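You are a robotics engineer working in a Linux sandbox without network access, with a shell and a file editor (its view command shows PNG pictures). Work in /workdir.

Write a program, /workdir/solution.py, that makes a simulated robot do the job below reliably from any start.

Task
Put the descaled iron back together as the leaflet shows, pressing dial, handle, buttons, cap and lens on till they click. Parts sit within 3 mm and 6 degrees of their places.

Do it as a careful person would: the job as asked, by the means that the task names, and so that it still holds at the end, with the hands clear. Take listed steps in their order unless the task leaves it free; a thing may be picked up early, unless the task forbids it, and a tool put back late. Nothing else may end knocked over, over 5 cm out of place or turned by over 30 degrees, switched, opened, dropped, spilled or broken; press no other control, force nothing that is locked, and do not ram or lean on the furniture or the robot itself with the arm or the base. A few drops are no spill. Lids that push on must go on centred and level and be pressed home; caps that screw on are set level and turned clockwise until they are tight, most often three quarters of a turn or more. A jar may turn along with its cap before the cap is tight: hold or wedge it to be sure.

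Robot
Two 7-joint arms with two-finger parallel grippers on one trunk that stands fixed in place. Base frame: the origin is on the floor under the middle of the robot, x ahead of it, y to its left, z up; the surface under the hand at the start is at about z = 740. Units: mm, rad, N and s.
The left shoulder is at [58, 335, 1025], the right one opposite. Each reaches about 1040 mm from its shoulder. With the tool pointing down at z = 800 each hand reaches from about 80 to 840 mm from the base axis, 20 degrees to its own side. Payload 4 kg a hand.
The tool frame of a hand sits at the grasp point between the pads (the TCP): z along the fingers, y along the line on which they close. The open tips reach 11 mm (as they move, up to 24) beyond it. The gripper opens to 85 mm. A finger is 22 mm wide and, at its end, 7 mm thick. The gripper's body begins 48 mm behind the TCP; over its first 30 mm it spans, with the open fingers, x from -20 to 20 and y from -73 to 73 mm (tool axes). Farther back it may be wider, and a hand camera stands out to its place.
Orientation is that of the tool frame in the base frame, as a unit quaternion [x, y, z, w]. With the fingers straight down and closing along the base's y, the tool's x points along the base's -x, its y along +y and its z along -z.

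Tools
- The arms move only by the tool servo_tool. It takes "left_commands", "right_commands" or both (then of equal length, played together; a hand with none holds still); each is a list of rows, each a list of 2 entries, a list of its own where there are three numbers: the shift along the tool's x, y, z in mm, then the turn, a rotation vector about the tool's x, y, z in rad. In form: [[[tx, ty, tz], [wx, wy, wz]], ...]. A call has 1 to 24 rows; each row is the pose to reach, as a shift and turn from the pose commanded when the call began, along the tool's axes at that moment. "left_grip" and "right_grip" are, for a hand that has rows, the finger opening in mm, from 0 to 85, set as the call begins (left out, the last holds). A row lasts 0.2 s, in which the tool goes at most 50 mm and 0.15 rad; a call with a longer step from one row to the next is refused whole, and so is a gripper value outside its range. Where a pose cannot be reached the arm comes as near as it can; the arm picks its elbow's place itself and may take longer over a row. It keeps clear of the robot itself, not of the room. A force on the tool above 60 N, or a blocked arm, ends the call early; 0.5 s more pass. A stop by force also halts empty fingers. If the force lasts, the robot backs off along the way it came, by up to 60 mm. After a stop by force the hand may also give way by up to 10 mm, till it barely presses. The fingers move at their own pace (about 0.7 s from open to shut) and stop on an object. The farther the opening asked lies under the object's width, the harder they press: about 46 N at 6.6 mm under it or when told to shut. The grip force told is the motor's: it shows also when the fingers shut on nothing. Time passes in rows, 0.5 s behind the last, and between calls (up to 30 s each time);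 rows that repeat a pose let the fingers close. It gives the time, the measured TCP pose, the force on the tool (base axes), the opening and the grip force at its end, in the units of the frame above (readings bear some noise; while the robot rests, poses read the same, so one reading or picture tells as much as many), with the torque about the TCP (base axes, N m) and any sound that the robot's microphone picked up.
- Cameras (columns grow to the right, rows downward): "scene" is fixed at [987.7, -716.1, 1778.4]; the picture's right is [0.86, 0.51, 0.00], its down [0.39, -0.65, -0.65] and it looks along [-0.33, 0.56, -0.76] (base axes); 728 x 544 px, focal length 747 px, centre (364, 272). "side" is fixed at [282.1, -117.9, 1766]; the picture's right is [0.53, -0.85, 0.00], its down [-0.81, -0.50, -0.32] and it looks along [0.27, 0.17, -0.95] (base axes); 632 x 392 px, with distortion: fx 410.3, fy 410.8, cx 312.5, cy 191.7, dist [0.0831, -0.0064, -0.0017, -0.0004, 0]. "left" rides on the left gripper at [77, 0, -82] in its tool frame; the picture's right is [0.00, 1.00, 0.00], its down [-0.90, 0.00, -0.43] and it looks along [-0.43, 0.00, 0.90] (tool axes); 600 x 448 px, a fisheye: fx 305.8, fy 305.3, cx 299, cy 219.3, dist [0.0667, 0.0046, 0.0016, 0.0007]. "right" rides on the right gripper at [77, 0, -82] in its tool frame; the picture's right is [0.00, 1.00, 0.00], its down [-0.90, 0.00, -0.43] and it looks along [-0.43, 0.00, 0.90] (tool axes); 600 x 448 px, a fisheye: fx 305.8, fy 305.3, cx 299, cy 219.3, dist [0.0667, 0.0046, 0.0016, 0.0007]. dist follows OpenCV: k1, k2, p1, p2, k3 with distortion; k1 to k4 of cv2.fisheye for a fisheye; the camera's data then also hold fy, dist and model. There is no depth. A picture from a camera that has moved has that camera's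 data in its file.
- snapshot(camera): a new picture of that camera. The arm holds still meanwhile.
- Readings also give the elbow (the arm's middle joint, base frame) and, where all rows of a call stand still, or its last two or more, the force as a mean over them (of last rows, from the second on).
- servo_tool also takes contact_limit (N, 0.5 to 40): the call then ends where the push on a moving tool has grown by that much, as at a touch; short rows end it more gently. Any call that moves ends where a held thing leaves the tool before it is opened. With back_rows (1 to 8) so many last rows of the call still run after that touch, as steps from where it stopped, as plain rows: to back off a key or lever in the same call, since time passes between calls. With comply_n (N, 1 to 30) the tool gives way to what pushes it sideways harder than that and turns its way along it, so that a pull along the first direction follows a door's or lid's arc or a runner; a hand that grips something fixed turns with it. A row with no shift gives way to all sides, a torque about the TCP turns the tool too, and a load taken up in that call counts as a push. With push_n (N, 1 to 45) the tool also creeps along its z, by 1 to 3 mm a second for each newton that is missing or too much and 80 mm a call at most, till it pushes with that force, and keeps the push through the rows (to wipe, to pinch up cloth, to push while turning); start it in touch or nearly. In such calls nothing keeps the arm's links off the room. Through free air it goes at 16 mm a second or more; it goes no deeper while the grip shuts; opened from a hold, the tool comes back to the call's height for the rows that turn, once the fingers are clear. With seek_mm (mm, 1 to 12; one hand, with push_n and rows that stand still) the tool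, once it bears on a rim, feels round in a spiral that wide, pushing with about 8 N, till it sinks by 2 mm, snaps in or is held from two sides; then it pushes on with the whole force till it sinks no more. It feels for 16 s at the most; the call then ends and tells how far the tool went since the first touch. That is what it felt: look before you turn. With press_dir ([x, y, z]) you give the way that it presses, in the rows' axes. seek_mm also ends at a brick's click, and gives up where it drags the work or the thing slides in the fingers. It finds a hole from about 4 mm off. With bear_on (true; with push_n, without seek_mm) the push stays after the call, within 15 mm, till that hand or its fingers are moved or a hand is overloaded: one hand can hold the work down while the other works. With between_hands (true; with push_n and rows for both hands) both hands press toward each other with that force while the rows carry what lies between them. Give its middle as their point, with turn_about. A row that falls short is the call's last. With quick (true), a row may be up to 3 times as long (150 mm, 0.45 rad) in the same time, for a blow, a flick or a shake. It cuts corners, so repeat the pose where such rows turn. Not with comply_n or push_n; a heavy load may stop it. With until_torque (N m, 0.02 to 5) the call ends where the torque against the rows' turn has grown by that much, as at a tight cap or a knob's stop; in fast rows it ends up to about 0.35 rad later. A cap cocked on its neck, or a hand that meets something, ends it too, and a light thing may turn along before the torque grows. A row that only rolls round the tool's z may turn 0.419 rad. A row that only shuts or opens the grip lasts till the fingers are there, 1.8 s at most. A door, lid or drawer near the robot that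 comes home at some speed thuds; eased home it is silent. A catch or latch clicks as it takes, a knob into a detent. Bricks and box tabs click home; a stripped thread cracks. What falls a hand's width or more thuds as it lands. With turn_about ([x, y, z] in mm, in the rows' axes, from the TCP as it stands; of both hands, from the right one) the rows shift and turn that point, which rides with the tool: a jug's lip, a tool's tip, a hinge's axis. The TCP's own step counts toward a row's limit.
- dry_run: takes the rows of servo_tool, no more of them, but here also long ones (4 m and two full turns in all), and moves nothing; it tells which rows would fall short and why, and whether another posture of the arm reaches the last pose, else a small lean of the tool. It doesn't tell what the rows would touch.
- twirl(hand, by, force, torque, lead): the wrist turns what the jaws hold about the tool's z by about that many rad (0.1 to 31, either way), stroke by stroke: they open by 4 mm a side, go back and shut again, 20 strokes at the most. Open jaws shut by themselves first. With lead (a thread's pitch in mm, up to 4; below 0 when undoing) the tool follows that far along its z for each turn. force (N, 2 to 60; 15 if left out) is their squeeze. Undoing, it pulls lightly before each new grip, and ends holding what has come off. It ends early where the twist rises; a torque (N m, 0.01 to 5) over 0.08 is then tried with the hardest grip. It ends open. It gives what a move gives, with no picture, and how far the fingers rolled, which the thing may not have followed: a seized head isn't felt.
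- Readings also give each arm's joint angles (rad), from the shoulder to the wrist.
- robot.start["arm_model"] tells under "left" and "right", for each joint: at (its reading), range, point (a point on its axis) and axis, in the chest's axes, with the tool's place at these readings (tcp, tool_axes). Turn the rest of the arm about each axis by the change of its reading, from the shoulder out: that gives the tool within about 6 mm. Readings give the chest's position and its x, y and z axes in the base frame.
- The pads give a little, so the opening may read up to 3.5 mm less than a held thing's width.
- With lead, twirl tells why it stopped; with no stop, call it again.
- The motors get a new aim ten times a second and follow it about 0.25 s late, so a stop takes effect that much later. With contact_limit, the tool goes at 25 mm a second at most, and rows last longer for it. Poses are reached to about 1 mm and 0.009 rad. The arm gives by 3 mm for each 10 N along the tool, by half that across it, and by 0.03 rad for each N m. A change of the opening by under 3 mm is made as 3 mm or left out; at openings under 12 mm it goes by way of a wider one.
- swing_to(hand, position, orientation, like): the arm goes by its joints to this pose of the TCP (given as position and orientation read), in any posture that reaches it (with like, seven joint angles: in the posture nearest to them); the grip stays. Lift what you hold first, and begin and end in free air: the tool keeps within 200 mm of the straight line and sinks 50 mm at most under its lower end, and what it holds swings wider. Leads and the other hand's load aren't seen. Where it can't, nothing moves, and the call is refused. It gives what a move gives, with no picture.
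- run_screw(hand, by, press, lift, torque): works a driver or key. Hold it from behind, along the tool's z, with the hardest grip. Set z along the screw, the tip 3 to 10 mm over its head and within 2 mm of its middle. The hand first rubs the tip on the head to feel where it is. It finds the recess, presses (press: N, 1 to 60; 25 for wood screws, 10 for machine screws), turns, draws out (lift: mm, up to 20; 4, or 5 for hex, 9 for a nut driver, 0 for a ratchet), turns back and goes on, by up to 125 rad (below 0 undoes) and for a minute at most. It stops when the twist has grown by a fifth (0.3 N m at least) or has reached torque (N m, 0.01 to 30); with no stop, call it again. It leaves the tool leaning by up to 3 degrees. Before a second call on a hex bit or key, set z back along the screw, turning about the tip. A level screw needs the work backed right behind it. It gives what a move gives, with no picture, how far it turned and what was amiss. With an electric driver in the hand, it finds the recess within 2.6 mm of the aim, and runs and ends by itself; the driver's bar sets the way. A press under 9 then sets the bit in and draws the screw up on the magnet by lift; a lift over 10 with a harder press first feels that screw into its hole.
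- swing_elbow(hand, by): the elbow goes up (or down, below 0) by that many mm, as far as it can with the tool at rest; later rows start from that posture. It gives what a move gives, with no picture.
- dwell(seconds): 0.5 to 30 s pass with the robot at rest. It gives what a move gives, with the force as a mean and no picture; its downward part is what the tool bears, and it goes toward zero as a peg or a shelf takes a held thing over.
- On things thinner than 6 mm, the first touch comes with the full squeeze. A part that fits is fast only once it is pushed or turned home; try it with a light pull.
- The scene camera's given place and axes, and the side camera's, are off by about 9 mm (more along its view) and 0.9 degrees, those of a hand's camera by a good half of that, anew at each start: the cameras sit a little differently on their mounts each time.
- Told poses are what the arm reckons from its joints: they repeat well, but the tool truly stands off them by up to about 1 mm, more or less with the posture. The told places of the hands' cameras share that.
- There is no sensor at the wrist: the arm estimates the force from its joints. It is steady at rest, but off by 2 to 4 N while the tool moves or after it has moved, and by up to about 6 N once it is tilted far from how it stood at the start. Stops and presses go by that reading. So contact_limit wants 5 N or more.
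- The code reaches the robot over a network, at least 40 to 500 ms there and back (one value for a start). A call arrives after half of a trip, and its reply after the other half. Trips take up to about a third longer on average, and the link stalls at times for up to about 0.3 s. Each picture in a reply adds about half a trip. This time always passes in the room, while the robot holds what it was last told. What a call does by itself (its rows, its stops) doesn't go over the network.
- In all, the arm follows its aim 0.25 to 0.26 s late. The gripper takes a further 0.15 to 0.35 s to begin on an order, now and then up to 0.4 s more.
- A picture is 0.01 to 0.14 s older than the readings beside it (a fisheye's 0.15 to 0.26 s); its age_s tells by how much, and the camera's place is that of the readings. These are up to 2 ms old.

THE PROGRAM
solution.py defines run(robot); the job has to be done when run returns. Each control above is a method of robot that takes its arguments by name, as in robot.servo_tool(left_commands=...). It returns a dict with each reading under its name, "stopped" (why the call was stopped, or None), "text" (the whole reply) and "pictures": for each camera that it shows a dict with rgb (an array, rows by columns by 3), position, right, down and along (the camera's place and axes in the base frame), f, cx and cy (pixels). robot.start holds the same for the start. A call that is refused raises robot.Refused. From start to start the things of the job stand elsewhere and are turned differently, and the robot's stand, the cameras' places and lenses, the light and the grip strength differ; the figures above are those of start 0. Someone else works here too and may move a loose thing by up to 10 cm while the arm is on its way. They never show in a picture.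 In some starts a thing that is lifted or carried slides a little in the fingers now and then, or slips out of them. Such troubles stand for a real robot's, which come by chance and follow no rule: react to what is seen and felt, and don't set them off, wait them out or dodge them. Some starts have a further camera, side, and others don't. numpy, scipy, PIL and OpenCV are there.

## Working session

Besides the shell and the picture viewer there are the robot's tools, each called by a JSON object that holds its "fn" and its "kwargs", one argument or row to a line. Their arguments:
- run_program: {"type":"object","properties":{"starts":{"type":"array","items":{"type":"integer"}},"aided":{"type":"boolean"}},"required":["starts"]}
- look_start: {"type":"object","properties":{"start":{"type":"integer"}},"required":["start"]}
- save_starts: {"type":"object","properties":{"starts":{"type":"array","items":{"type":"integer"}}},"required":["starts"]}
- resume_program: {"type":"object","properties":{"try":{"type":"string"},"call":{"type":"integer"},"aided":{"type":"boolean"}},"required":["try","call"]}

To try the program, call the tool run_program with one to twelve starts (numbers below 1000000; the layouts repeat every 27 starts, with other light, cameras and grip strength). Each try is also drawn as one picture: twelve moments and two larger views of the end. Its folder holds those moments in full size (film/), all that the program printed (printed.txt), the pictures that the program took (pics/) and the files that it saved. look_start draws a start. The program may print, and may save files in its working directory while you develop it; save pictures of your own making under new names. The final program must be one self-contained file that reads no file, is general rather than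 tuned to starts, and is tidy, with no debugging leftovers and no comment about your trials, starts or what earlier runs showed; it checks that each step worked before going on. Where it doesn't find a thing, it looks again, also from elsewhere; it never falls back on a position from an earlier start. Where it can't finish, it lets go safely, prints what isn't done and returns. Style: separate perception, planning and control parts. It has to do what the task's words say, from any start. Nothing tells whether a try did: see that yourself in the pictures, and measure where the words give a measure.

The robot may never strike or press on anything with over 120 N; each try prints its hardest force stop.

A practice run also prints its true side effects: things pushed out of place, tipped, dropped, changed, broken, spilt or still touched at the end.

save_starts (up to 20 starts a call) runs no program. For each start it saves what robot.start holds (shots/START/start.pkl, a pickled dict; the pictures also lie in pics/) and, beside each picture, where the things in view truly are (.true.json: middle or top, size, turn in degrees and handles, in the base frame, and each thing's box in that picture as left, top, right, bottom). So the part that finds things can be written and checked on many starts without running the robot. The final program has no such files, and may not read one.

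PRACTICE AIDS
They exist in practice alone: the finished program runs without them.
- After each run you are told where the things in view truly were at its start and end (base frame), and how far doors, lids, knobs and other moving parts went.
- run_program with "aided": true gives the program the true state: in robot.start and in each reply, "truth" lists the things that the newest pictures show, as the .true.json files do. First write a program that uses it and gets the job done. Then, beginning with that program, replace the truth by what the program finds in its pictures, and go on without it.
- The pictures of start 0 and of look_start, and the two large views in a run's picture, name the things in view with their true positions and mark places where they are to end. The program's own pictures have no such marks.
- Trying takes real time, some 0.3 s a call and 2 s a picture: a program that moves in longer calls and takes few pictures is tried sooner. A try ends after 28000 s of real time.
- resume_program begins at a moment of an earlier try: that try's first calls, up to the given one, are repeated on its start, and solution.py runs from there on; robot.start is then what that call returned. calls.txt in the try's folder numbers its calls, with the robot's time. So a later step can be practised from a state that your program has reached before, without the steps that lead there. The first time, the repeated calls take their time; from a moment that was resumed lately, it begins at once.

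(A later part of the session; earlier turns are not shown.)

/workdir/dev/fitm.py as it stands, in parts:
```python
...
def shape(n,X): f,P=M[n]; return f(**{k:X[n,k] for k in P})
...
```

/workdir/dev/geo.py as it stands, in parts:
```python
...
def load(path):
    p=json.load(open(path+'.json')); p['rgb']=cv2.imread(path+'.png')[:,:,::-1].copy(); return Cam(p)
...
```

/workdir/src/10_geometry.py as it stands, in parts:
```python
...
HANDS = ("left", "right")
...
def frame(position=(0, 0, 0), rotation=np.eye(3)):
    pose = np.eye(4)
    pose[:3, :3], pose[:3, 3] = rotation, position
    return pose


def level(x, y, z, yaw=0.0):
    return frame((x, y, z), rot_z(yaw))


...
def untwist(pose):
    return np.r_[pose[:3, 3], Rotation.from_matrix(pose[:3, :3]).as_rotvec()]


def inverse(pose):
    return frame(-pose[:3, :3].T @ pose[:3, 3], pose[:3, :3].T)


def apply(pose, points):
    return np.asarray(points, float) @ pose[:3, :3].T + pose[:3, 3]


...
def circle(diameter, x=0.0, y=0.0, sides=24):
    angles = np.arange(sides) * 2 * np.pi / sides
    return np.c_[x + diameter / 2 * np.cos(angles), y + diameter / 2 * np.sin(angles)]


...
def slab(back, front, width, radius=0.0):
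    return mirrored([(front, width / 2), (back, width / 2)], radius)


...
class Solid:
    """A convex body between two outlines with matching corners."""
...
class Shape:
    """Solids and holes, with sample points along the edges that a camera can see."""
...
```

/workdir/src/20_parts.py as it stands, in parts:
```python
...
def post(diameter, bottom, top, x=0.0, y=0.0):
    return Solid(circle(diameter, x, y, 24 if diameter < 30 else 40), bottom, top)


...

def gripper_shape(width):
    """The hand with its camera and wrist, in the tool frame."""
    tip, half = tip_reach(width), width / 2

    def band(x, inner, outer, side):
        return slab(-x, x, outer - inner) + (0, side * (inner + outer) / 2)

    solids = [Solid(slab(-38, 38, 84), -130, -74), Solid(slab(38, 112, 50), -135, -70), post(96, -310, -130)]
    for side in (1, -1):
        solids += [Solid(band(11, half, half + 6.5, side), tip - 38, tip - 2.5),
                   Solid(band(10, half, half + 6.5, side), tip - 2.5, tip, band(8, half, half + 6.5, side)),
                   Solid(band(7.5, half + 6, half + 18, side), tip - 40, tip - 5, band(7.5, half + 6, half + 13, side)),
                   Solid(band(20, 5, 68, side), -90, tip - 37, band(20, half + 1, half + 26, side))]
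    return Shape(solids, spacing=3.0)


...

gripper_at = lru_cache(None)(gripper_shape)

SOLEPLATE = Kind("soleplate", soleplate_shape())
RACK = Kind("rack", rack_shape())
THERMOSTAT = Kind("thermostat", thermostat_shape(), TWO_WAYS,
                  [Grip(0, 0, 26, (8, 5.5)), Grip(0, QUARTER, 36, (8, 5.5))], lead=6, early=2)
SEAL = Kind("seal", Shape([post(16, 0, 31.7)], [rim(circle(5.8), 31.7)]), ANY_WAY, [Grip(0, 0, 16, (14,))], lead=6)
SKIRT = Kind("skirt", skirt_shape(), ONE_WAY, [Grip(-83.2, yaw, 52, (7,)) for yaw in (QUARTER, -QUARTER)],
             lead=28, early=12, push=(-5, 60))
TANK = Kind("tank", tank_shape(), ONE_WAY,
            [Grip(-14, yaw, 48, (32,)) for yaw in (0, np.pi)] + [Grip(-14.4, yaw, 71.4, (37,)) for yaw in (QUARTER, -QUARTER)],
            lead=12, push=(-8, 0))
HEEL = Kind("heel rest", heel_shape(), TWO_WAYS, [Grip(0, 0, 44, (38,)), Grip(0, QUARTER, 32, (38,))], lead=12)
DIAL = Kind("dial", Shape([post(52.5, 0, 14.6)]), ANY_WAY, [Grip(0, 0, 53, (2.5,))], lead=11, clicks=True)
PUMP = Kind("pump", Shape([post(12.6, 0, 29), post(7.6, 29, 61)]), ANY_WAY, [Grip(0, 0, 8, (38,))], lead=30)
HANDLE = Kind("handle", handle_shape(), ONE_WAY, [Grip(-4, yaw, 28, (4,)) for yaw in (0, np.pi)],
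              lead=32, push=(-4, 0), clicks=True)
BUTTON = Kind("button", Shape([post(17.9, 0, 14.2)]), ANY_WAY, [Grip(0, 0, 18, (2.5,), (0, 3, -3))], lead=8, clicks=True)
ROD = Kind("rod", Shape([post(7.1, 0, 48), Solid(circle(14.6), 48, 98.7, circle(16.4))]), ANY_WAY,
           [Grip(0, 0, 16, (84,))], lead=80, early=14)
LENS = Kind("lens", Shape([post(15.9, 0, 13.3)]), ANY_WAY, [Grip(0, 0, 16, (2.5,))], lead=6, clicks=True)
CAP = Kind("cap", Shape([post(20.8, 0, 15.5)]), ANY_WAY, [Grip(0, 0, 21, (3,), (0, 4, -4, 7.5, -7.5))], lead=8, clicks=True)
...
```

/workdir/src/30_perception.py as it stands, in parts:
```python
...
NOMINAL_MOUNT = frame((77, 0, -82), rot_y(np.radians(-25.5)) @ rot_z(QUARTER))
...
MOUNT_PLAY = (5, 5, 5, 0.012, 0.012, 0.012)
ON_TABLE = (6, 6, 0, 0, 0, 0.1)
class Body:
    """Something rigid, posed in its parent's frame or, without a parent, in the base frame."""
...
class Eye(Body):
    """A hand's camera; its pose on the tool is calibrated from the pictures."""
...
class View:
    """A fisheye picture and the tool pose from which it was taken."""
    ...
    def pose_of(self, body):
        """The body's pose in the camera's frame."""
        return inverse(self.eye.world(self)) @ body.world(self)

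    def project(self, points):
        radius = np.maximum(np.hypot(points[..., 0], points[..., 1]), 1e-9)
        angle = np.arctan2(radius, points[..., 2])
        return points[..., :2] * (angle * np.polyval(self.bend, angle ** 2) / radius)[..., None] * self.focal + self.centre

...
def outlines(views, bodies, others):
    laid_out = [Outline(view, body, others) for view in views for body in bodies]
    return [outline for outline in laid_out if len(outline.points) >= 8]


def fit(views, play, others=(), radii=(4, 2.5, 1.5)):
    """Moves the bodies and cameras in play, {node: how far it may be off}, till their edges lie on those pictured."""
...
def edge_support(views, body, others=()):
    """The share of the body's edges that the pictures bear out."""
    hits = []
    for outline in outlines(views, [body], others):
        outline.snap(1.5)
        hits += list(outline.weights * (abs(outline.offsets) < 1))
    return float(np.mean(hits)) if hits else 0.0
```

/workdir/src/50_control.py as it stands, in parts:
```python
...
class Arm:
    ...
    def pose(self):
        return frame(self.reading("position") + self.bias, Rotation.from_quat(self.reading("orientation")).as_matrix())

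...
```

{"fn": "run_program", "kwargs": {
  "starts": [1,3,4,5,6,7,8,9,10,11,12,13],
  "aided": true
}}

```text
start 1: the program ran to its end; ended at 70 s after 35 calls; force stops 0; side effects: none; picture: runs/009_start1/film.png
truly, at the start (base frame, mm): steel iron soleplate middle [650.0, 113.0, 762.0], turned 98.0 degrees; cream thermostat middle [562.0, -108.0, 759.0], turned -128.0 degrees; red steam seal middle [496.0, -181.0, 756.0], turned -1.0 degrees; dark heat skirt middle [675.0, 339.0, 748.0], turned -21.0 degrees; teal water tank middle [728.0, -80.0, 767.0], turned 84.0 degrees; white heel rest middle [755.0, 494.0, 772.0], turned 180.0 degrees; white piston pump middle [505.0, 135.0, 777.0], turned -90.0 degrees; white piston pump middle [505.0, 85.0, 777.0], turned -90.0 degrees; green anti-scale rod middle [505.0, 34.0, 796.0], turned -90.0 degrees; yellow heat dial middle [805.0, -217.0, 747.0], turned -131.0 degrees; iron handle middle [506.0, 385.0, 755.0], turned 95.0 degrees; blue pump button middle [512.0, 232.0, 747.0], turned 33.0 degrees; blue pump button middle [551.0, 118.0, 747.0], turned 43.0 degrees; white filler cap middle [458.0, 159.0, 748.0], turned 25.0 degrees; orange pilot lens middle [564.0, -240.0, 747.0], turned 150.0 degrees; wooden parts rack middle [505.0, 110.0, 760.0], turned -90.0 degrees
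truly, at the end (base frame, mm): steel iron soleplate middle [650.0, 113.0, 762.0], turned 98.0 degrees; cream thermostat middle [562.0, -108.0, 759.0], turned -128.0 degrees; red steam seal middle [496.0, -181.0, 756.0], turned -1.0 degrees; dark heat skirt middle [675.0, 339.0, 748.0], turned -21.0 degrees; teal water tank middle [728.0, -80.0, 767.0], turned 84.0 degrees; white heel rest middle [755.0, 494.0, 772.0], turned 180.0 degrees; white piston pump middle [505.0, 135.0, 777.0], turned -90.0 degrees; white piston pump middle [505.0, 85.0, 777.0], turned -90.0 degrees; green anti-scale rod middle [505.0, 34.0, 796.0], turned -90.0 degrees; yellow heat dial middle [805.0, -217.0, 747.0], turned -131.0 degrees; iron handle middle [506.0, 385.0, 755.0], turned 95.0 degrees; blue pump button middle [512.0, 232.0, 747.0], turned 33.0 degrees; blue pump button middle [551.0, 118.0, 747.0], turned 43.0 degrees; white filler cap middle [458.0, 159.0, 748.0], turned 25.0 degrees; orange pilot lens middle [564.0, -240.0, 747.0], turned 150.0 degrees

start 3: the program ran to its end; ended at 66 s after 35 calls; force stops 0; side effects: none; picture: runs/009_start3/film.png
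truly, at the start (base frame, mm): steel iron soleplate middle [718.0, 99.0, 762.0], turned -81.0 degrees; cream thermostat middle [648.0, -260.0, 759.0], turned 99.0 degrees; red steam seal middle [599.0, 102.0, 756.0], turned 18.0 degrees; dark heat skirt middle [682.0, 322.0, 748.0], turned 6.0 degrees; teal water tank middle [537.0, -299.0, 767.0], turned 163.0 degrees; white heel rest middle [549.0, 469.0, 772.0], turned 146.0 degrees; white piston pump middle [501.0, 61.0, 777.0], turned -106.0 degrees; white piston pump middle [487.0, 13.0, 777.0], turned -106.0 degrees; green anti-scale rod middle [474.0, -36.0, 796.0], turned -106.0 degrees; yellow heat dial middle [819.0, -170.0, 747.0], turned -179.0 degrees; iron handle middle [485.0, 315.0, 755.0], turned 113.0 degrees; blue pump button middle [581.0, -49.0, 747.0], turned 168.0 degrees; blue pump button middle [743.0, -74.0, 747.0], turned 118.0 degrees; white filler cap middle [556.0, 182.0, 748.0], turned 20.0 degrees; orange pilot lens middle [650.0, -141.0, 747.0], turned -58.0 degrees; wooden parts rack middle [494.0, 37.0, 760.0], turned -106.0 degrees
truly, at the end (base frame, mm): steel iron soleplate middle [718.0, 99.0, 762.0], turned -81.0 degrees; cream thermostat middle [648.0, -260.0, 759.0], turned 99.0 degrees; red steam seal middle [599.0, 102.0, 756.0], turned 18.0 degrees; dark heat skirt middle [682.0, 322.0, 748.0], turned 6.0 degrees; teal water tank middle [537.0, -299.0, 767.0], turned 163.0 degrees; white heel rest middle [549.0, 469.0, 772.0], turned 146.0 degrees; white piston pump middle [501.0, 61.0, 777.0], turned -106.0 degrees; white piston pump middle [487.0, 13.0, 777.0], turned -106.0 degrees; green anti-scale rod middle [474.0, -36.0, 796.0], turned -106.0 degrees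; yellow heat dial middle [819.0, -170.0, 747.0], turned -179.0 degrees; iron handle middle [485.0, 315.0, 755.0], turned 113.0 degrees; blue pump button middle [581.0, -49.0, 747.0], turned 168.0 degrees; blue pump button middle [743.0, -74.0, 747.0], turned 118.0 degrees; white filler cap middle [556.0, 182.0, 748.0], turned 20.0 degrees; orange pilot lens middle [650.0, -141.0, 747.0], turned -58.0 degrees

start 4: the program ran to its end; ended at 68 s after 35 calls; force stops 0; side effects: none; picture: runs/009_start4/film.png
truly, at the start (base frame, mm): steel iron soleplate middle [613.0, 102.0, 762.0], turned -111.0 degrees; cream thermostat middle [587.0, -251.0, 759.0], turned 70.0 degrees; red steam seal middle [521.0, -139.0, 756.0], turned -92.0 degrees; dark heat skirt middle [585.0, 347.0, 748.0], turned 7.0 degrees; teal water tank middle [614.0, -128.0, 767.0], turned 51.0 degrees; white heel rest middle [533.0, 473.0, 772.0], turned 100.0 degrees; white piston pump middle [366.0, 116.0, 777.0], turned -88.0 degrees; white piston pump middle [368.0, 66.0, 777.0], turned -88.0 degrees; green anti-scale rod middle [370.0, 15.0, 796.0], turned -88.0 degrees; yellow heat dial middle [492.0, -211.0, 747.0], turned 21.0 degrees; iron handle middle [394.0, 363.0, 755.0], turned -95.0 degrees; blue pump button middle [490.0, 190.0, 747.0], turned 67.0 degrees; blue pump button middle [401.0, -224.0, 747.0], turned -170.0 degrees; white filler cap middle [492.0, -328.0, 748.0], turned -154.0 degrees; orange pilot lens middle [461.0, -83.0, 747.0], turned 164.0 degrees; wooden parts rack middle [367.0, 91.0, 760.0], turned -88.0 degrees
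truly, at the end (base frame, mm): steel iron soleplate middle [613.0, 102.0, 762.0], turned -111.0 degrees; cream thermostat middle [587.0, -251.0, 759.0], turned 70.0 degrees; red steam seal middle [521.0, -139.0, 756.0], turned -92.0 degrees; dark heat skirt middle [585.0, 347.0, 748.0], turned 7.0 degrees; teal water tank middle [614.0, -128.0, 767.0], turned 51.0 degrees; white heel rest middle [533.0, 473.0, 772.0], turned 100.0 degrees; white piston pump middle [366.0, 116.0, 777.0], turned -88.0 degrees; white piston pump middle [368.0, 66.0, 777.0], turned -88.0 degrees; green anti-scale rod middle [370.0, 15.0, 796.0], turned -88.0 degrees; yellow heat dial middle [492.0, -211.0, 747.0], turned 21.0 degrees; iron handle middle [394.0, 363.0, 755.0], turned -95.0 degrees; blue pump button middle [490.0, 190.0, 747.0], turned 67.0 degrees; blue pump button middle [401.0, -224.0, 747.0], turned -170.0 degrees; white filler cap middle [492.0, -328.0, 748.0], turned -154.0 degrees; orange pilot lens middle [461.0, -83.0, 747.0], turned 164.0 degrees

start 5: the program ran to its end; ended at 67 s after 35 calls; force stops 0; side effects: none; picture: runs/009_start5/film.png
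truly, at the start (base frame, mm): steel iron soleplate middle [623.0, -71.0, 762.0], turned 39.0 degrees; cream thermostat middle [463.0, -375.0, 759.0], turned 100.0 degrees; red steam seal middle [465.0, -207.0, 756.0], turned -12.0 degrees; dark heat skirt middle [616.0, 190.0, 748.0], turned -2.0 degrees; teal water tank middle [695.0, -396.0, 767.0], turned -114.0 degrees; white heel rest middle [573.0, 341.0, 772.0], turned 73.0 degrees; white piston pump middle [458.0, -12.0, 777.0], turned -96.0 degrees; white piston pump middle [453.0, -62.0, 777.0], turned -96.0 degrees; green anti-scale rod middle [449.0, -113.0, 796.0], turned -96.0 degrees; yellow heat dial middle [587.0, -415.0, 747.0], turned 178.0 degrees; iron handle middle [457.0, 174.0, 755.0], turned 85.0 degrees; blue pump button middle [390.0, 72.0, 747.0], turned -89.0 degrees; blue pump button middle [588.0, -276.0, 747.0], turned -74.0 degrees; white filler cap middle [497.0, -249.0, 748.0], turned 95.0 degrees; orange pilot lens middle [537.0, -251.0, 747.0], turned 68.0 degrees; wooden parts rack middle [456.0, -37.0, 760.0], turned -96.0 degrees
truly, at the end (base frame, mm): steel iron soleplate middle [623.0, -71.0, 762.0], turned 39.0 degrees; cream thermostat middle [463.0, -375.0, 759.0], turned 100.0 degrees; red steam seal middle [465.0, -207.0, 756.0], turned -12.0 degrees; dark heat skirt middle [616.0, 190.0, 748.0], turned -2.0 degrees; teal water tank middle [695.0, -396.0, 767.0], turned -114.0 degrees; white heel rest middle [573.0, 341.0, 772.0], turned 73.0 degrees; white piston pump middle [458.0, -12.0, 777.0], turned -96.0 degrees; white piston pump middle [453.0, -62.0, 777.0], turned -96.0 degrees; green anti-scale rod middle [449.0, -113.0, 796.0], turned -96.0 degrees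; yellow heat dial middle [587.0, -415.0, 747.0], turned 178.0 degrees; iron handle middle [457.0, 174.0, 755.0], turned 85.0 degrees; blue pump button middle [390.0, 72.0, 747.0], turned -89.0 degrees; blue pump button middle [588.0, -276.0, 747.0], turned -74.0 degrees; white filler cap middle [497.0, -249.0, 748.0], turned 95.0 degrees; orange pilot lens middle [537.0, -251.0, 747.0], turned 68.0 degrees

start 6: the program ran to its end; ended at 60 s after 34 calls; force stops 0; side effects: none; picture: runs/009_start6/film.png
truly, at the start (base frame, mm): steel iron soleplate middle [727.0, 55.0, 762.0], turned -81.0 degrees; cream thermostat middle [510.0, -159.0, 759.0], turned -132.0 degrees; red steam seal middle [829.0, 68.0, 756.0], turned 177.0 degrees; dark heat skirt middle [692.0, 283.0, 748.0], turned -1.0 degrees; teal water tank middle [642.0, -198.0, 767.0], turned 131.0 degrees; white heel rest middle [904.0, 328.0, 772.0], turned -26.0 degrees; white piston pump middle [594.0, 68.0, 777.0], turned -83.0 degrees; white piston pump middle [600.0, 19.0, 777.0], turned -83.0 degrees; green anti-scale rod middle [607.0, -32.0, 796.0], turned -83.0 degrees; yellow heat dial middle [596.0, -315.0, 747.0], turned 112.0 degrees; iron handle middle [519.0, 318.0, 755.0], turned 81.0 degrees; blue pump button middle [672.0, -342.0, 747.0], turned 52.0 degrees; blue pump button middle [622.0, -422.0, 747.0], turned 163.0 degrees; white filler cap middle [770.0, -332.0, 748.0], turned 116.0 degrees; orange pilot lens middle [497.0, -299.0, 747.0], turned 61.0 degrees; wooden parts rack middle [597.0, 43.0, 760.0], turned -83.0 degrees
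truly, at the end (base frame, mm): steel iron soleplate middle [727.0, 55.0, 762.0], turned -81.0 degrees; cream thermostat middle [510.0, -159.0, 759.0], turned -132.0 degrees; red steam seal middle [829.0, 68.0, 756.0], turned 177.0 degrees; dark heat skirt middle [692.0, 283.0, 748.0], turned -1.0 degrees; teal water tank middle [642.0, -198.0, 767.0], turned 131.0 degrees; white heel rest middle [904.0, 328.0, 772.0], turned -26.0 degrees; white piston pump middle [594.0, 68.0, 777.0], turned -83.0 degrees; white piston pump middle [600.0, 19.0, 777.0], turned -83.0 degrees; green anti-scale rod middle [607.0, -32.0, 796.0], turned -83.0 degrees; yellow heat dial middle [596.0, -315.0, 747.0], turned 112.0 degrees; iron handle middle [519.0, 318.0, 755.0], turned 81.0 degrees; blue pump button middle [672.0, -342.0, 747.0], turned 52.0 degrees; blue pump button middle [622.0, -422.0, 747.0], turned 163.0 degrees; white filler cap middle [770.0, -332.0, 748.0], turned 116.0 degrees; orange pilot lens middle [497.0, -299.0, 747.0], turned 61.0 degrees

start 7: the program ran to its end; ended at 64 s after 34 calls; force stops 0; side effects: none; picture: runs/009_start7/film.png
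truly, at the start (base frame, mm): steel iron soleplate middle [569.0, 86.0, 762.0], turned -25.0 degrees; cream thermostat middle [498.0, -253.0, 759.0], turned 170.0 degrees; red steam seal middle [457.0, 401.0, 756.0], turned 39.0 degrees; dark heat skirt middle [574.0, 290.0, 748.0], turned 7.0 degrees; teal water tank middle [571.0, -84.0, 767.0], turned 161.0 degrees; white heel rest middle [539.0, 423.0, 772.0], turned 41.0 degrees; white piston pump middle [405.0, 135.0, 777.0], turned -90.0 degrees; white piston pump middle [405.0, 85.0, 777.0], turned -90.0 degrees; green anti-scale rod middle [405.0, 34.0, 796.0], turned -90.0 degrees; yellow heat dial middle [597.0, -201.0, 747.0], turned -129.0 degrees; iron handle middle [382.0, 397.0, 755.0], turned 79.0 degrees; blue pump button middle [352.0, 89.0, 747.0], turned -150.0 degrees; blue pump button middle [804.0, -100.0, 747.0], turned -176.0 degrees; white filler cap middle [446.0, -66.0, 748.0], turned -22.0 degrees; orange pilot lens middle [501.0, -168.0, 747.0], turned -106.0 degrees; wooden parts rack middle [405.0, 110.0, 760.0], turned -90.0 degrees
truly, at the end (base frame, mm): steel iron soleplate middle [569.0, 86.0, 762.0], turned -25.0 degrees; cream thermostat middle [498.0, -253.0, 759.0], turned 170.0 degrees; red steam seal middle [457.0, 401.0, 756.0], turned 39.0 degrees; dark heat skirt middle [574.0, 290.0, 748.0], turned 7.0 degrees; teal water tank middle [571.0, -84.0, 767.0], turned 161.0 degrees; white heel rest middle [539.0, 423.0, 772.0], turned 41.0 degrees; white piston pump middle [405.0, 135.0, 777.0], turned -90.0 degrees; white piston pump middle [405.0, 85.0, 777.0], turned -90.0 degrees; green anti-scale rod middle [405.0, 34.0, 796.0], turned -90.0 degrees; yellow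 heat dial middle [597.0, -201.0, 747.0], turned -129.0 degrees; iron handle middle [382.0, 397.0, 755.0], turned 79.0 degrees; blue pump button middle [352.0, 89.0, 747.0], turned -150.0 degrees; blue pump button middle [804.0, -100.0, 747.0], turned -176.0 degrees; white filler cap middle [446.0, -66.0, 748.0], turned -22.0 degrees; orange pilot lens middle [501.0, -168.0, 747.0], turned -106.0 degrees

start 8: the program ran to its end; ended at 62 s after 35 calls; force stops 0; side effects: none; picture: runs/009_start8/film.png
truly, at the start (base frame, mm): steel iron soleplate middle [611.0, -9.0, 762.0], turned -176.0 degrees; cream thermostat middle [492.0, -220.0, 759.0], turned 11.0 degrees; red steam seal middle [502.0, -167.0, 756.0], turned -168.0 degrees; dark heat skirt middle [578.0, 165.0, 748.0], turned 9.0 degrees; teal water tank middle [676.0, -234.0, 767.0], turned 11.0 degrees; white heel rest middle [557.0, 386.0, 772.0], turned -149.0 degrees; white piston pump middle [435.0, -65.0, 777.0], turned -81.0 degrees; white piston pump middle [443.0, -114.0, 777.0], turned -81.0 degrees; green anti-scale rod middle [451.0, -165.0, 796.0], turned -81.0 degrees; yellow heat dial middle [565.0, -289.0, 747.0], turned -23.0 degrees; iron handle middle [759.0, 295.0, 755.0], turned -176.0 degrees; blue pump button middle [453.0, -301.0, 747.0], turned 137.0 degrees; blue pump button middle [392.0, -356.0, 747.0], turned 23.0 degrees; white filler cap middle [555.0, -372.0, 748.0], turned 108.0 degrees; orange pilot lens middle [642.0, -425.0, 747.0], turned 71.0 degrees; wooden parts rack middle [439.0, -90.0, 760.0], turned -81.0 degrees
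truly, at the end (base frame, mm): steel iron soleplate middle [611.0, -9.0, 762.0], turned -176.0 degrees; cream thermostat middle [492.0, -220.0, 759.0], turned 11.0 degrees; red steam seal middle [502.0, -167.0, 756.0], turned -168.0 degrees; dark heat skirt middle [578.0, 165.0, 748.0], turned 9.0 degrees; teal water tank middle [676.0, -234.0, 767.0], turned 11.0 degrees; white heel rest middle [557.0, 386.0, 772.0], turned -149.0 degrees; white piston pump middle [435.0, -65.0, 777.0], turned -81.0 degrees; white piston pump middle [443.0, -114.0, 777.0], turned -81.0 degrees; green anti-scale rod middle [451.0, -165.0, 796.0], turned -81.0 degrees; yellow heat dial middle [565.0, -289.0, 747.0], turned -23.0 degrees; iron handle middle [759.0, 295.0, 755.0], turned -176.0 degrees; blue pump button middle [453.0, -301.0, 747.0], turned 137.0 degrees; blue pump button middle [392.0, -356.0, 747.0], turned 23.0 degrees; white filler cap middle [555.0, -372.0, 748.0], turned 108.0 degrees; orange pilot lens middle [642.0, -425.0, 747.0], turned 71.0 degrees

start 9: the program ran to its end; ended at 61 s after 34 calls; force stops 0; side effects: none; picture: runs/009_start9/film.png
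truly, at the start (base frame, mm): steel iron soleplate middle [571.0, 29.0, 762.0], turned 145.0 degrees; cream thermostat middle [598.0, -312.0, 759.0], turned 87.0 degrees; red steam seal middle [360.0, 286.0, 756.0], turned 5.0 degrees; dark heat skirt middle [548.0, 225.0, 748.0], turned -6.0 degrees; teal water tank middle [399.0, -228.0, 767.0], turned -83.0 degrees; white heel rest middle [609.0, 371.0, 772.0], turned 1.0 degrees; white piston pump middle [376.0, 109.0, 777.0], turned -80.0 degrees; white piston pump middle [385.0, 60.0, 777.0], turned -80.0 degrees; green anti-scale rod middle [394.0, 10.0, 796.0], turned -80.0 degrees; yellow heat dial middle [506.0, -128.0, 747.0], turned -95.0 degrees; iron handle middle [433.0, 378.0, 755.0], turned -171.0 degrees; blue pump button middle [560.0, -216.0, 747.0], turned -162.0 degrees; blue pump button middle [731.0, -244.0, 747.0], turned 52.0 degrees; white filler cap middle [633.0, -189.0, 748.0], turned -126.0 degrees; orange pilot lens middle [549.0, -272.0, 747.0], turned -80.0 degrees; wooden parts rack middle [381.0, 85.0, 760.0], turned -80.0 degrees
truly, at the end (base frame, mm): steel iron soleplate middle [571.0, 29.0, 762.0], turned 145.0 degrees; cream thermostat middle [598.0, -312.0, 759.0], turned 87.0 degrees; red steam seal middle [360.0, 286.0, 756.0], turned 5.0 degrees; dark heat skirt middle [548.0, 225.0, 748.0], turned -6.0 degrees; teal water tank middle [399.0, -228.0, 767.0], turned -83.0 degrees; white heel rest middle [609.0, 371.0, 772.0], turned 1.0 degrees; white piston pump middle [376.0, 109.0, 777.0], turned -80.0 degrees; white piston pump middle [385.0, 60.0, 777.0], turned -80.0 degrees; green anti-scale rod middle [394.0, 10.0, 796.0], turned -80.0 degrees; yellow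 heat dial middle [506.0, -128.0, 747.0], turned -95.0 degrees; iron handle middle [433.0, 378.0, 755.0], turned -171.0 degrees; blue pump button middle [560.0, -216.0, 747.0], turned -162.0 degrees; blue pump button middle [731.0, -244.0, 747.0], turned 52.0 degrees; white filler cap middle [633.0, -189.0, 748.0], turned -126.0 degrees; orange pilot lens middle [549.0, -272.0, 747.0], turned -80.0 degrees

start 10: the program ran to its end; ended at 60 s after 34 calls; force stops 0; side effects: none; picture: runs/009_start10/film.png
truly, at the start (base frame, mm): steel iron soleplate middle [660.0, 81.0, 762.0], turned 95.0 degrees; cream thermostat middle [474.0, -304.0, 759.0], turned -121.0 degrees; red steam seal middle [467.0, 256.0, 756.0], turned -88.0 degrees; dark heat skirt middle [698.0, 309.0, 748.0], turned -11.0 degrees; teal water tank middle [755.0, -126.0, 767.0], turned 112.0 degrees; white heel rest middle [650.0, 462.0, 772.0], turned -89.0 degrees; white piston pump middle [537.0, 114.0, 777.0], turned -86.0 degrees; white piston pump middle [540.0, 64.0, 777.0], turned -86.0 degrees; green anti-scale rod middle [544.0, 13.0, 796.0], turned -86.0 degrees; yellow heat dial middle [522.0, -97.0, 747.0], turned -109.0 degrees; iron handle middle [516.0, 388.0, 755.0], turned -78.0 degrees; blue pump button middle [460.0, 143.0, 747.0], turned 57.0 degrees; blue pump button middle [631.0, -105.0, 747.0], turned 2.0 degrees; white filler cap middle [623.0, -171.0, 748.0], turned 87.0 degrees; orange pilot lens middle [476.0, 79.0, 747.0], turned -92.0 degrees; wooden parts rack middle [539.0, 89.0, 760.0], turned -86.0 degrees
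truly, at the end (base frame, mm): steel iron soleplate middle [660.0, 81.0, 762.0], turned 95.0 degrees; cream thermostat middle [474.0, -304.0, 759.0], turned -121.0 degrees; red steam seal middle [467.0, 256.0, 756.0], turned -88.0 degrees; dark heat skirt middle [698.0, 309.0, 748.0], turned -11.0 degrees; teal water tank middle [755.0, -126.0, 767.0], turned 112.0 degrees; white heel rest middle [650.0, 462.0, 772.0], turned -89.0 degrees; white piston pump middle [537.0, 114.0, 777.0], turned -86.0 degrees; white piston pump middle [540.0, 64.0, 777.0], turned -86.0 degrees; green anti-scale rod middle [544.0, 13.0, 796.0], turned -86.0 degrees; yellow heat dial middle [522.0, -97.0, 747.0], turned -109.0 degrees; iron handle middle [516.0, 388.0, 755.0], turned -78.0 degrees; blue pump button middle [460.0, 143.0, 747.0], turned 57.0 degrees; blue pump button middle [631.0, -105.0, 747.0], turned 2.0 degrees; white filler cap middle [623.0, -171.0, 748.0], turned 87.0 degrees; orange pilot lens middle [476.0, 79.0, 747.0], turned -92.0 degrees

start 11: the program ran to its end; ended at 72 s after 34 calls; force stops 0; side effects: none; picture: runs/009_start11/film.png
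truly, at the start (base frame, mm): steel iron soleplate middle [631.0, -41.0, 762.0], turned -99.0 degrees; cream thermostat middle [760.0, -477.0, 759.0], turned 18.0 degrees; red steam seal middle [566.0, 255.0, 756.0], turned -131.0 degrees; dark heat skirt middle [676.0, 165.0, 748.0], turned 0.0 degrees; teal water tank middle [619.0, -465.0, 767.0], turned -155.0 degrees; white heel rest middle [707.0, 322.0, 772.0], turned -173.0 degrees; white piston pump middle [488.0, 64.0, 777.0], turned -92.0 degrees; white piston pump middle [486.0, 14.0, 777.0], turned -92.0 degrees; green anti-scale rod middle [484.0, -37.0, 796.0], turned -92.0 degrees; yellow heat dial middle [502.0, -250.0, 747.0], turned 33.0 degrees; iron handle middle [456.0, 311.0, 755.0], turned -122.0 degrees; blue pump button middle [464.0, -166.0, 747.0], turned 169.0 degrees; blue pump button middle [601.0, -238.0, 747.0], turned 133.0 degrees; white filler cap middle [750.0, -142.0, 748.0], turned -85.0 degrees; orange pilot lens middle [820.0, -326.0, 747.0], turned -91.0 degrees; wooden parts rack middle [487.0, 39.0, 760.0], turned -92.0 degrees
truly, at the end (base frame, mm): steel iron soleplate middle [631.0, -41.0, 762.0], turned -99.0 degrees; cream thermostat middle [760.0, -477.0, 759.0], turned 18.0 degrees; red steam seal middle [566.0, 255.0, 756.0], turned -131.0 degrees; dark heat skirt middle [676.0, 165.0, 748.0], turned 0.0 degrees; teal water tank middle [619.0, -465.0, 767.0], turned -155.0 degrees; white heel rest middle [707.0, 322.0, 772.0], turned -173.0 degrees; white piston pump middle [488.0, 64.0, 777.0], turned -92.0 degrees; white piston pump middle [486.0, 14.0, 777.0], turned -92.0 degrees; green anti-scale rod middle [484.0, -37.0, 796.0], turned -92.0 degrees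; yellow heat dial middle [502.0, -250.0, 747.0], turned 33.0 degrees; iron handle middle [456.0, 311.0, 755.0], turned -122.0 degrees; blue pump button middle [464.0, -166.0, 747.0], turned 169.0 degrees; blue pump button middle [601.0, -238.0, 747.0], turned 133.0 degrees; white filler cap middle [750.0, -142.0, 748.0], turned -85.0 degrees; orange pilot lens middle [820.0, -326.0, 747.0], turned -91.0 degrees

start 12: the program ran to its end; ended at 69 s after 34 calls; force stops 0; side effects: none; picture: runs/009_start12/film.png
truly, at the start (base frame, mm): steel iron soleplate middle [696.0, 59.0, 762.0], turned 87.0 degrees; cream thermostat middle [401.0, -252.0, 759.0], turned -38.0 degrees; red steam seal middle [601.0, 197.0, 756.0], turned -121.0 degrees; dark heat skirt middle [598.0, 357.0, 748.0], turned -95.0 degrees; teal water tank middle [546.0, 32.0, 767.0], turned -166.0 degrees; white heel rest middle [777.0, 359.0, 772.0], turned 83.0 degrees; white piston pump middle [421.0, 71.0, 777.0], turned -82.0 degrees; white piston pump middle [428.0, 22.0, 777.0], turned -82.0 degrees; green anti-scale rod middle [436.0, -29.0, 796.0], turned -82.0 degrees; yellow heat dial middle [673.0, -147.0, 747.0], turned 129.0 degrees; iron handle middle [493.0, 265.0, 755.0], turned 92.0 degrees; blue pump button middle [585.0, -334.0, 747.0], turned 58.0 degrees; blue pump button middle [568.0, -191.0, 747.0], turned -28.0 degrees; white filler cap middle [506.0, -293.0, 748.0], turned 31.0 degrees; orange pilot lens middle [459.0, -239.0, 747.0], turned -164.0 degrees; wooden parts rack middle [425.0, 47.0, 760.0], turned -82.0 degrees
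truly, at the end (base frame, mm): steel iron soleplate middle [696.0, 59.0, 762.0], turned 87.0 degrees; cream thermostat middle [401.0, -252.0, 759.0], turned -38.0 degrees; red steam seal middle [601.0, 197.0, 756.0], turned -121.0 degrees; dark heat skirt middle [598.0, 357.0, 748.0], turned -95.0 degrees; teal water tank middle [546.0, 32.0, 767.0], turned -166.0 degrees; white heel rest middle [777.0, 359.0, 772.0], turned 83.0 degrees; white piston pump middle [421.0, 71.0, 777.0], turned -82.0 degrees; white piston pump middle [428.0, 22.0, 777.0], turned -82.0 degrees; green anti-scale rod middle [436.0, -29.0, 796.0], turned -82.0 degrees; yellow heat dial middle [673.0, -147.0, 747.0], turned 129.0 degrees; iron handle middle [493.0, 265.0, 755.0], turned 92.0 degrees; blue pump button middle [585.0, -334.0, 747.0], turned 58.0 degrees; blue pump button middle [568.0, -191.0, 747.0], turned -28.0 degrees; white filler cap middle [506.0, -293.0, 748.0], turned 31.0 degrees; orange pilot lens middle [459.0, -239.0, 747.0], turned -164.0 degrees

start 13: the program ran to its end; ended at 61 s after 34 calls; force stops 0; side effects: none; picture: runs/009_start13/film.png
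truly, at the start (base frame, mm): steel iron soleplate middle [552.0, 119.0, 762.0], turned -94.0 degrees; cream thermostat middle [460.0, -172.0, 759.0], turned -110.0 degrees; red steam seal middle [451.0, 105.0, 756.0], turned -9.0 degrees; dark heat skirt middle [564.0, 306.0, 748.0], turned 0.0 degrees; teal water tank middle [615.0, -111.0, 767.0], turned -105.0 degrees; white heel rest middle [626.0, 452.0, 772.0], turned -12.0 degrees; white piston pump middle [391.0, 53.0, 777.0], turned -89.0 degrees; white piston pump middle [392.0, 3.0, 777.0], turned -89.0 degrees; green anti-scale rod middle [393.0, -48.0, 796.0], turned -89.0 degrees; yellow heat dial middle [700.0, -229.0, 747.0], turned -11.0 degrees; iron handle middle [463.0, 420.0, 755.0], turned 13.0 degrees; blue pump button middle [657.0, 17.0, 747.0], turned 28.0 degrees; blue pump button middle [598.0, -312.0, 747.0], turned -51.0 degrees; white filler cap middle [499.0, -258.0, 748.0], turned 168.0 degrees; orange pilot lens middle [407.0, -222.0, 747.0], turned 122.0 degrees; wooden parts rack middle [392.0, 28.0, 760.0], turned -89.0 degrees
truly, at the end (base frame, mm): steel iron soleplate middle [552.0, 119.0, 762.0], turned -94.0 degrees; cream thermostat middle [460.0, -172.0, 759.0], turned -110.0 degrees; red steam seal middle [451.0, 105.0, 756.0], turned -9.0 degrees; dark heat skirt middle [564.0, 306.0, 748.0], turned 0.0 degrees; teal water tank middle [615.0, -111.0, 767.0], turned -105.0 degrees; white heel rest middle [626.0, 452.0, 772.0], turned -12.0 degrees; white piston pump middle [391.0, 53.0, 777.0], turned -89.0 degrees; white piston pump middle [392.0, 3.0, 777.0], turned -89.0 degrees; green anti-scale rod middle [393.0, -48.0, 796.0], turned -89.0 degrees;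 yellow heat dial middle [700.0, -229.0, 747.0], turned -11.0 degrees; iron handle middle [463.0, 420.0, 755.0], turned 13.0 degrees; blue pump button middle [657.0, 17.0, 747.0], turned 28.0 degrees; blue pump button middle [598.0, -312.0, 747.0], turned -51.0 degrees; white filler cap middle [499.0, -258.0, 748.0], turned 168.0 degrees; orange pilot lens middle [407.0, -222.0, 747.0], turned 122.0 degrees
```

```bash
ls /workdir/runs
```

```text
002_start1
003_start1
004_start1
005_start1
006_start13
007_start13
008_start0
008_start2
009_start1
009_start10
009_start11
009_start12
009_start13
009_start3
009_start4
009_start5
009_start6
009_start7
009_start8
009_start9
```

```bash
cd /workdir
cat > dev/lib.py <<'E'
import glob,pickle,sys,time
for _f in sorted(glob.glob('/workdir/src/*.py')): exec(compile(open(_f).read() ,_f,'exec'))
np.set_printoptions(suppress=True,linewidth=170,precision=2)
KN={'soleplate':SOLEPLATE,'rack':RACK,'thermostat':THERMOSTAT,'seal':SEAL,'skirt':SKIRT,'tank':TANK,'rest':HEEL,'dial':DIAL,'pump':PUMP,'handle':HANDLE,'button':BUTTON,'rod':ROD,'lens':LENS,'cap':CAP}
def truth_bodies(T):
    out=[]
    for t in T:
        k=KN.get(t['name'].split()[-1])
        if k is None: continue
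        if any(b.kind is k and np.linalg.norm(b.pose[:2,3]-t['centre'][:2])<8 for b in out): continue
        out.append(Body(k,level(*t['centre'][:2],t['foot_top_z'][0],np.radians(t['yaw']))))
    return out
def survey_data(s):
    L,T=pickle.load(open(glob.glob(f'/workdir/runs/00[89]_start{s}/log.pkl')[0],'rb'))
    eyes={h:Eye(h) for h in HANDS}
    return eyes,[View(eyes[h],p,w) for h,p,w in L],truth_bodies(T)
def tile(ims,out,n=3):
    ims=list(ims)
    while len(ims)%n: ims.append(ims[0]*0)
    cv2.imwrite(out,np.vstack([np.hstack(ims[i:i+n]) for i in range(0,len(ims),n)]))
def draw(v,bodies,others=(),size=None,crop=None):
    O=outlines([v],bodies,{*others,*bodies}); im=(v.rgb[:,:,::-1]*255).astype('u1')
    uv=np.vstack([o.pixels for o in O]) if O else np.zeros((0,2))
    if size is None: A=np.array([[1.,0,0],[0,1,0]]); sz=(600,448)
    else:
        u=uv if crop is None else v.project(apply(v.pose_of(crop),crop.kind.shape.corners))
        if not len(u): return np.zeros((size,size,3),'u1')
        lo,hi=u.min(0),u.max(0); c=(lo+hi)/2; s=size/((hi-lo).max()*1.15+(30 if crop else 0)); A=np.array([[s,0,size/2-s*c[0]],[0,s,size/2-s*c[1]]]); sz=(size,size)
    im=cv2.warpAffine(im,A,sz,flags=cv2.INTER_CUBIC)
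    for u in uv@A[:,:2].T+A[:,2]: cv2.circle(im,tuple((u*16).round().astype(int)),10,(255,0,255),-1,cv2.LINE_AA,4)
    return im
E
cat > dev/c1.py <<'E'
exec(open('/workdir/dev/lib.py').read())
out={}
for s in range(14):
    eyes,V,B=survey_data(s); t=time.time()
    big=[b for b in B if b.kind in (SOLEPLATE,SKIRT,TANK,HANDLE,HEEL,DIAL)]
    P0=[b.pose for b in B]
    fit(V,{**{b:ON_TABLE for b in big},**{e:MOUNT_PLAY for e in eyes.values()}},B,(14,8,4,2.5,1.5,1.5))
    for b in B:
        if b not in big: fit(V,{b:ON_TABLE},B,(3,2,1.5))
    print(s,[untwist(inverse(NOMINAL_MOUNT)@e.pose)*[1,1,1,1e3,1e3,1e3] for e in eyes.values()],round(time.time()-t))
    print('   ',' '.join('%s %.2f(%.1f)'%(b.kind.name[:4],edge_support(V,b,B),np.linalg.norm(b.pose[:2,3]-p[:2,3])) for b,p in zip(B,P0)))
    out[s]=({h:e.pose for h,e in eyes.items()},[b.pose for b in B])
pickle.dump(out,open('/workdir/dev/cal.pkl','wb'))
E
python3 dev/c1.py
```

```text
0 [array([0., 0., 0., 0., 0., 0.]), array([0., 0., 0., 0., 0., 0.])] 0
    sole 0.00(0.0) ther 0.00(0.0) seal 0.00(0.0) skir 0.00(0.0) tank 0.00(0.0) heel 0.00(0.0) pump 0.00(0.0) pump 0.00(0.0) rod 0.00(0.0) dial 0.00(0.0) hand 0.00(0.0) butt 0.00(0.0) butt 0.00(0.0) cap 0.00(0.0) lens 0.00(0.0) rack 0.00(0.0)
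1 [array([0., 0., 0., 0., 0., 0.]), array([0., 0., 0., 0., 0., 0.])] 0
    sole 0.00(0.0) ther 0.00(0.0) seal 0.00(0.0) skir 0.00(0.0) tank 0.00(0.0) heel 0.00(0.0) pump 0.00(0.0) pump 0.00(0.0) rod 0.00(0.0) dial 0.00(0.0) hand 0.00(0.0) butt 0.00(0.0) butt 0.00(0.0) cap 0.00(0.0) lens 0.00(0.0) rack 0.00(0.0)
2 [array([0., 0., 0., 0., 0., 0.]), array([0., 0., 0., 0., 0., 0.])] 0
    sole 0.00(0.0) ther 0.00(0.0) seal 0.00(0.0) skir 0.00(0.0) tank 0.00(0.0) heel 0.00(0.0) pump 0.00(0.0) pump 0.00(0.0) rod 0.00(0.0) dial 0.00(0.0) hand 0.00(0.0) butt 0.00(0.0) butt 0.00(0.0) cap 0.00(0.0) lens 0.00(0.0) rack 0.00(0.0)
3 [array([0., 0., 0., 0., 0., 0.]), array([0., 0., 0., 0., 0., 0.])] 0
    sole 0.00(0.0) ther 0.00(0.0) seal 0.00(0.0) skir 0.00(0.0) tank 0.00(0.0) heel 0.00(0.0) pump 0.00(0.0) pump 0.00(0.0) rod 0.00(0.0) dial 0.00(0.0) hand 0.00(0.0) butt 0.00(0.0) butt 0.00(0.0) cap 0.00(0.0) lens 0.00(0.0) rack 0.00(0.0)
4 [array([0., 0., 0., 0., 0., 0.]), array([0., 0., 0., 0., 0., 0.])] 0
    sole 0.00(0.0) ther 0.00(0.0) seal 0.00(0.0) skir 0.00(0.0) tank 0.00(0.0) heel 0.00(0.0) pump 0.00(0.0) pump 0.00(0.0) rod 0.00(0.0) dial 0.00(0.0) hand 0.00(0.0) butt 0.00(0.0) butt 0.00(0.0) cap 0.00(0.0) lens 0.00(0.0) rack 0.00(0.0)
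5 [array([0., 0., 0., 0., 0., 0.]), array([0., 0., 0., 0., 0., 0.])] 0
    sole 0.00(0.0) ther 0.00(0.0) seal 0.00(0.0) skir 0.00(0.0) tank 0.00(0.0) heel 0.00(0.0) pump 0.00(0.0) pump 0.00(0.0) rod 0.00(0.0) dial 0.00(0.0) hand 0.00(0.0) butt 0.00(0.0) butt 0.00(0.0) cap 0.00(0.0) lens 0.00(0.0) rack 0.00(0.0)
6 [array([0., 0., 0., 0., 0., 0.]), array([0., 0., 0., 0., 0., 0.])] 0
    sole 0.00(0.0) ther 0.00(0.0) seal 0.00(0.0) skir 0.00(0.0) tank 0.00(0.0) heel 0.00(0.0) pump 0.00(0.0) pump 0.00(0.0) rod 0.00(0.0) dial 0.00(0.0) hand 0.00(0.0) butt 0.00(0.0) butt 0.00(0.0) cap 0.00(0.0) lens 0.00(0.0) rack 0.00(0.0)
7 [array([0., 0., 0., 0., 0., 0.]), array([0., 0., 0., 0., 0., 0.])] 0
    sole 0.00(0.0) ther 0.00(0.0) seal 0.00(0.0) skir 0.00(0.0) tank 0.00(0.0) heel 0.00(0.0) pump 0.00(0.0) pump 0.00(0.0) rod 0.00(0.0) dial 0.00(0.0) hand 0.00(0.0) butt 0.00(0.0) butt 0.00(0.0) cap 0.00(0.0) lens 0.00(0.0) rack 0.00(0.0)
8 [array([0., 0., 0., 0., 0., 0.]), array([0., 0., 0., 0., 0., 0.])] 0
    sole 0.00(0.0) ther 0.00(0.0) seal 0.00(0.0) skir 0.00(0.0) tank 0.00(0.0) heel 0.00(0.0) pump 0.00(0.0) pump 0.00(0.0) rod 0.00(0.0) dial 0.00(0.0) hand 0.00(0.0) butt 0.00(0.0) butt 0.00(0.0) cap 0.00(0.0) lens 0.00(0.0) rack 0.00(0.0)
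9 [array([0., 0., 0., 0., 0., 0.]), array([0., 0., 0., 0., 0., 0.])] 0
    sole 0.00(0.0) ther 0.00(0.0) seal 0.00(0.0) skir 0.00(0.0) tank 0.00(0.0) heel 0.00(0.0) pump 0.00(0.0) pump 0.00(0.0) rod 0.00(0.0) dial 0.00(0.0) hand 0.00(0.0) butt 0.00(0.0) butt 0.00(0.0) cap 0.00(0.0) lens 0.00(0.0) rack 0.00(0.0)
10 [array([0., 0., 0., 0., 0., 0.]), array([0., 0., 0., 0., 0., 0.])] 0
    sole 0.00(0.0) ther 0.00(0.0) seal 0.00(0.0) skir 0.00(0.0) tank 0.00(0.0) heel 0.00(0.0) pump 0.00(0.0) pump 0.00(0.0) rod 0.00(0.0) dial 0.00(0.0) hand 0.00(0.0) butt 0.00(0.0) butt 0.00(0.0) cap 0.00(0.0) lens 0.00(0.0) rack 0.00(0.0)
11 [array([0., 0., 0., 0., 0., 0.]), array([0., 0., 0., 0., 0., 0.])] 0
    sole 0.00(0.0) ther 0.00(0.0) seal 0.00(0.0) skir 0.00(0.0) tank 0.00(0.0) heel 0.00(0.0) pump 0.00(0.0) pump 0.00(0.0) rod 0.00(0.0) dial 0.00(0.0) hand 0.00(0.0) butt 0.00(0.0) butt 0.00(0.0) cap 0.00(0.0) lens 0.00(0.0) rack 0.00(0.0)
12 [array([0., 0., 0., 0., 0., 0.]), array([0., 0., 0., 0., 0., 0.])] 0
    sole 0.00(0.0) ther 0.00(0.0) seal 0.00(0.0) skir 0.00(0.0) tank 0.00(0.0) heel 0.00(0.0) pump 0.00(0.0) pump 0.00(0.0) rod 0.00(0.0) dial 0.00(0.0) hand 0.00(0.0) butt 0.00(0.0) butt 0.00(0.0) cap 0.00(0.0) lens 0.00(0.0) rack 0.00(0.0)
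13 [array([0., 0., 0., 0., 0., 0.]), array([0., 0., 0., 0., 0., 0.])] 0
    sole 0.00(0.0) ther 0.00(0.0) seal 0.00(0.0) skir 0.00(0.0) tank 0.00(0.0) heel 0.00(0.0) pump 0.00(0.0) pump 0.00(0.0) rod 0.00(0.0) dial 0.00(0.0) hand 0.00(0.0) butt 0.00(0.0) butt 0.00(0.0) cap 0.00(0.0) lens 0.00(0.0) rack 0.00(0.0)
```

```bash
cd /workdir; python3 - <<'E'
s=open('src/20_parts.py').read()
s=s.replace('''def gripper_shape(width):
    """The hand with its camera and wrist, in the tool frame."""''','''@lru_cache(None)
def gripper_at(width):
    """The palm and the fingers at this opening, in the tool frame."""''')
s=s.replace('''solids = [Solid(slab(-38, 38, 84), -130, -74), Solid(slab(38, 112, 50), -135, -70), post(96, -310, -130)]''','''solids = [Solid(slab(-38, 38, 84), -130, -74)]''')
s=s.replace('''gripper_at = lru_cache(None)(gripper_shape)

''','''CAMERA_AND_WRIST = Shape([Solid(slab(38, 112, 50), -135, -70), post(96, -310, -130)], spacing=12)
''')
open('src/20_parts.py','w').write(s)
E
sed -i "s/print('   ',' '.join.*/print('   ',' '.join('%s %.0f(%.1f)'%(b.kind.name[:2],100*edge_support(V,b,B),np.linalg.norm(b.pose[:2,3]-p[:2,3])) for b,p in zip(B,P0) if s%3==0))/; s/print(s,\[untwist\(.*\) for e in eyes.values()\]/print(s,*[(untwist\1).round(1) for e in eyes.values()]/" dev/c1.py; python3 dev/c1.py
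```

```text
0 [-2.6 -5.3  1.9 -4.4 -6.7  5.8] [  1.9   2.9  -5.6   2.3 -10.    1. ] 3
    so 75(0.5) th 74(0.6) se 93(1.2) sk 98(0.5) ta 60(1.5) he 50(1.0) pu 82(0.5) pu 83(0.5) ro 77(1.2) di 93(0.7) ha 88(0.6) bu 93(1.2) bu 96(0.6) ca 87(0.5) le 99(0.6) ra 63(0.8)
1 [-5.9  1.2  8.4 -8.  -4.1 -4.6] [ 7.8  0.4 -2.   4.1  1.   3.2] 3
    
2 [ 1.7  1.   2.5  5.1  2.  -8.8] [-0.9 -3.4  4.7 -4.6  3.4  9.2] 3
    
3 [ 0.7 -3.7 -8.8  4.1  2.3 -0.5] [ 3.7 -3.9 -3.  -5.6 -0.8  2.5] 3
    so 81(0.3) th 75(0.6) se 90(0.4) sk 98(1.2) ta 70(0.8) he 48(0.5) pu 81(1.0) pu 82(0.3) ro 79(1.2) di 95(0.6) ha 93(1.1) bu 93(0.2) bu 97(0.3) ca 82(0.9) le 98(0.5) ra 68(0.8)
4 [-1.   0.1 -1.  -6.  -0.3 -0.4] [ 1.2 -2.2  6.5  1.4  1.3  6.8] 3
    
5 [ 2.1 -3.4 -0.3 -6.7 -4.7  3.4] [ 0.5 -1.1 -2.9 -4.6  0.8  2.4] 3
    
6 [ 2.6  0.6 -4.4 -6.7  2.   1.8] [ 0.4 -1.1 12.7  1.2  2.3 -0.5] 3
    so 75(1.5) th 70(0.5) se 83(0.2) sk 97(1.8) ta 59(1.2) he 43(1.0) pu 74(0.3) pu 77(0.9) ro 76(0.9) di 91(0.9) ha 86(1.0) bu 96(0.1) bu 87(1.1) ca 93(0.5) le 70(0.3) ra 57(0.6)
7 [  1.4   2.8  -6.9  -1.   -1.2 -11.1] [-1.1  2.3  2.7  3.3 -1.1 12.8] 3
    
8 [ 3.   1.3  7.4 10.4  9.4 -4.3] [ 3.4 -3.4 -3.1 -1.6 -3.2  0.3] 3
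    
9 [ 1.8  3.2 -1.9  0.6 -2.1 -7.4] [ 0.4 -4.   6.2 -6.1 -6.2 -2.3] 3
    so 65(1.1) th 56(1.9) se 82(1.6) sk 96(1.0) ta 45(3.1) he 53(1.2) pu 69(1.2) pu 62(1.0) ro 69(2.1) di 76(0.8) ha 88(0.6) bu 76(1.1) bu 82(2.0) ca 73(0.7) le 80(1.5) ra 51(0.9)
10 [ 0.2 -2.7  7.4 -0.2 -3.4  3.4] [-0.9 10.5 15.3  4.9 -3.9  2.1] 3
    
11 [-0.   5.  -7.1  4.1 -3.7  0.4] [-1.2  3.1 -8.3  4.1  5.1  3.3] 3
    
12 [  2.8   4.4   9.7   3.4 -10.3  -5.5] [-0.8  0.6  1.1 -0.7 12.2  5.2] 3
    so 77(0.3) th 75(1.5) se 94(0.7) sk 97(1.9) ta 70(1.4) he 54(1.2) pu 89(1.0) pu 89(1.7) ro 74(1.5) di 88(1.3) ha 89(1.0) bu 87(1.9) bu 93(2.2) ca 82(1.3) le 87(1.9) ra 74(1.8)
13 [ 2.   0.1 -5.  -3.4  1.7  0.1] [ 0.   5.2  7.3 -4.1 -1.5 -4.3] 3
    
```

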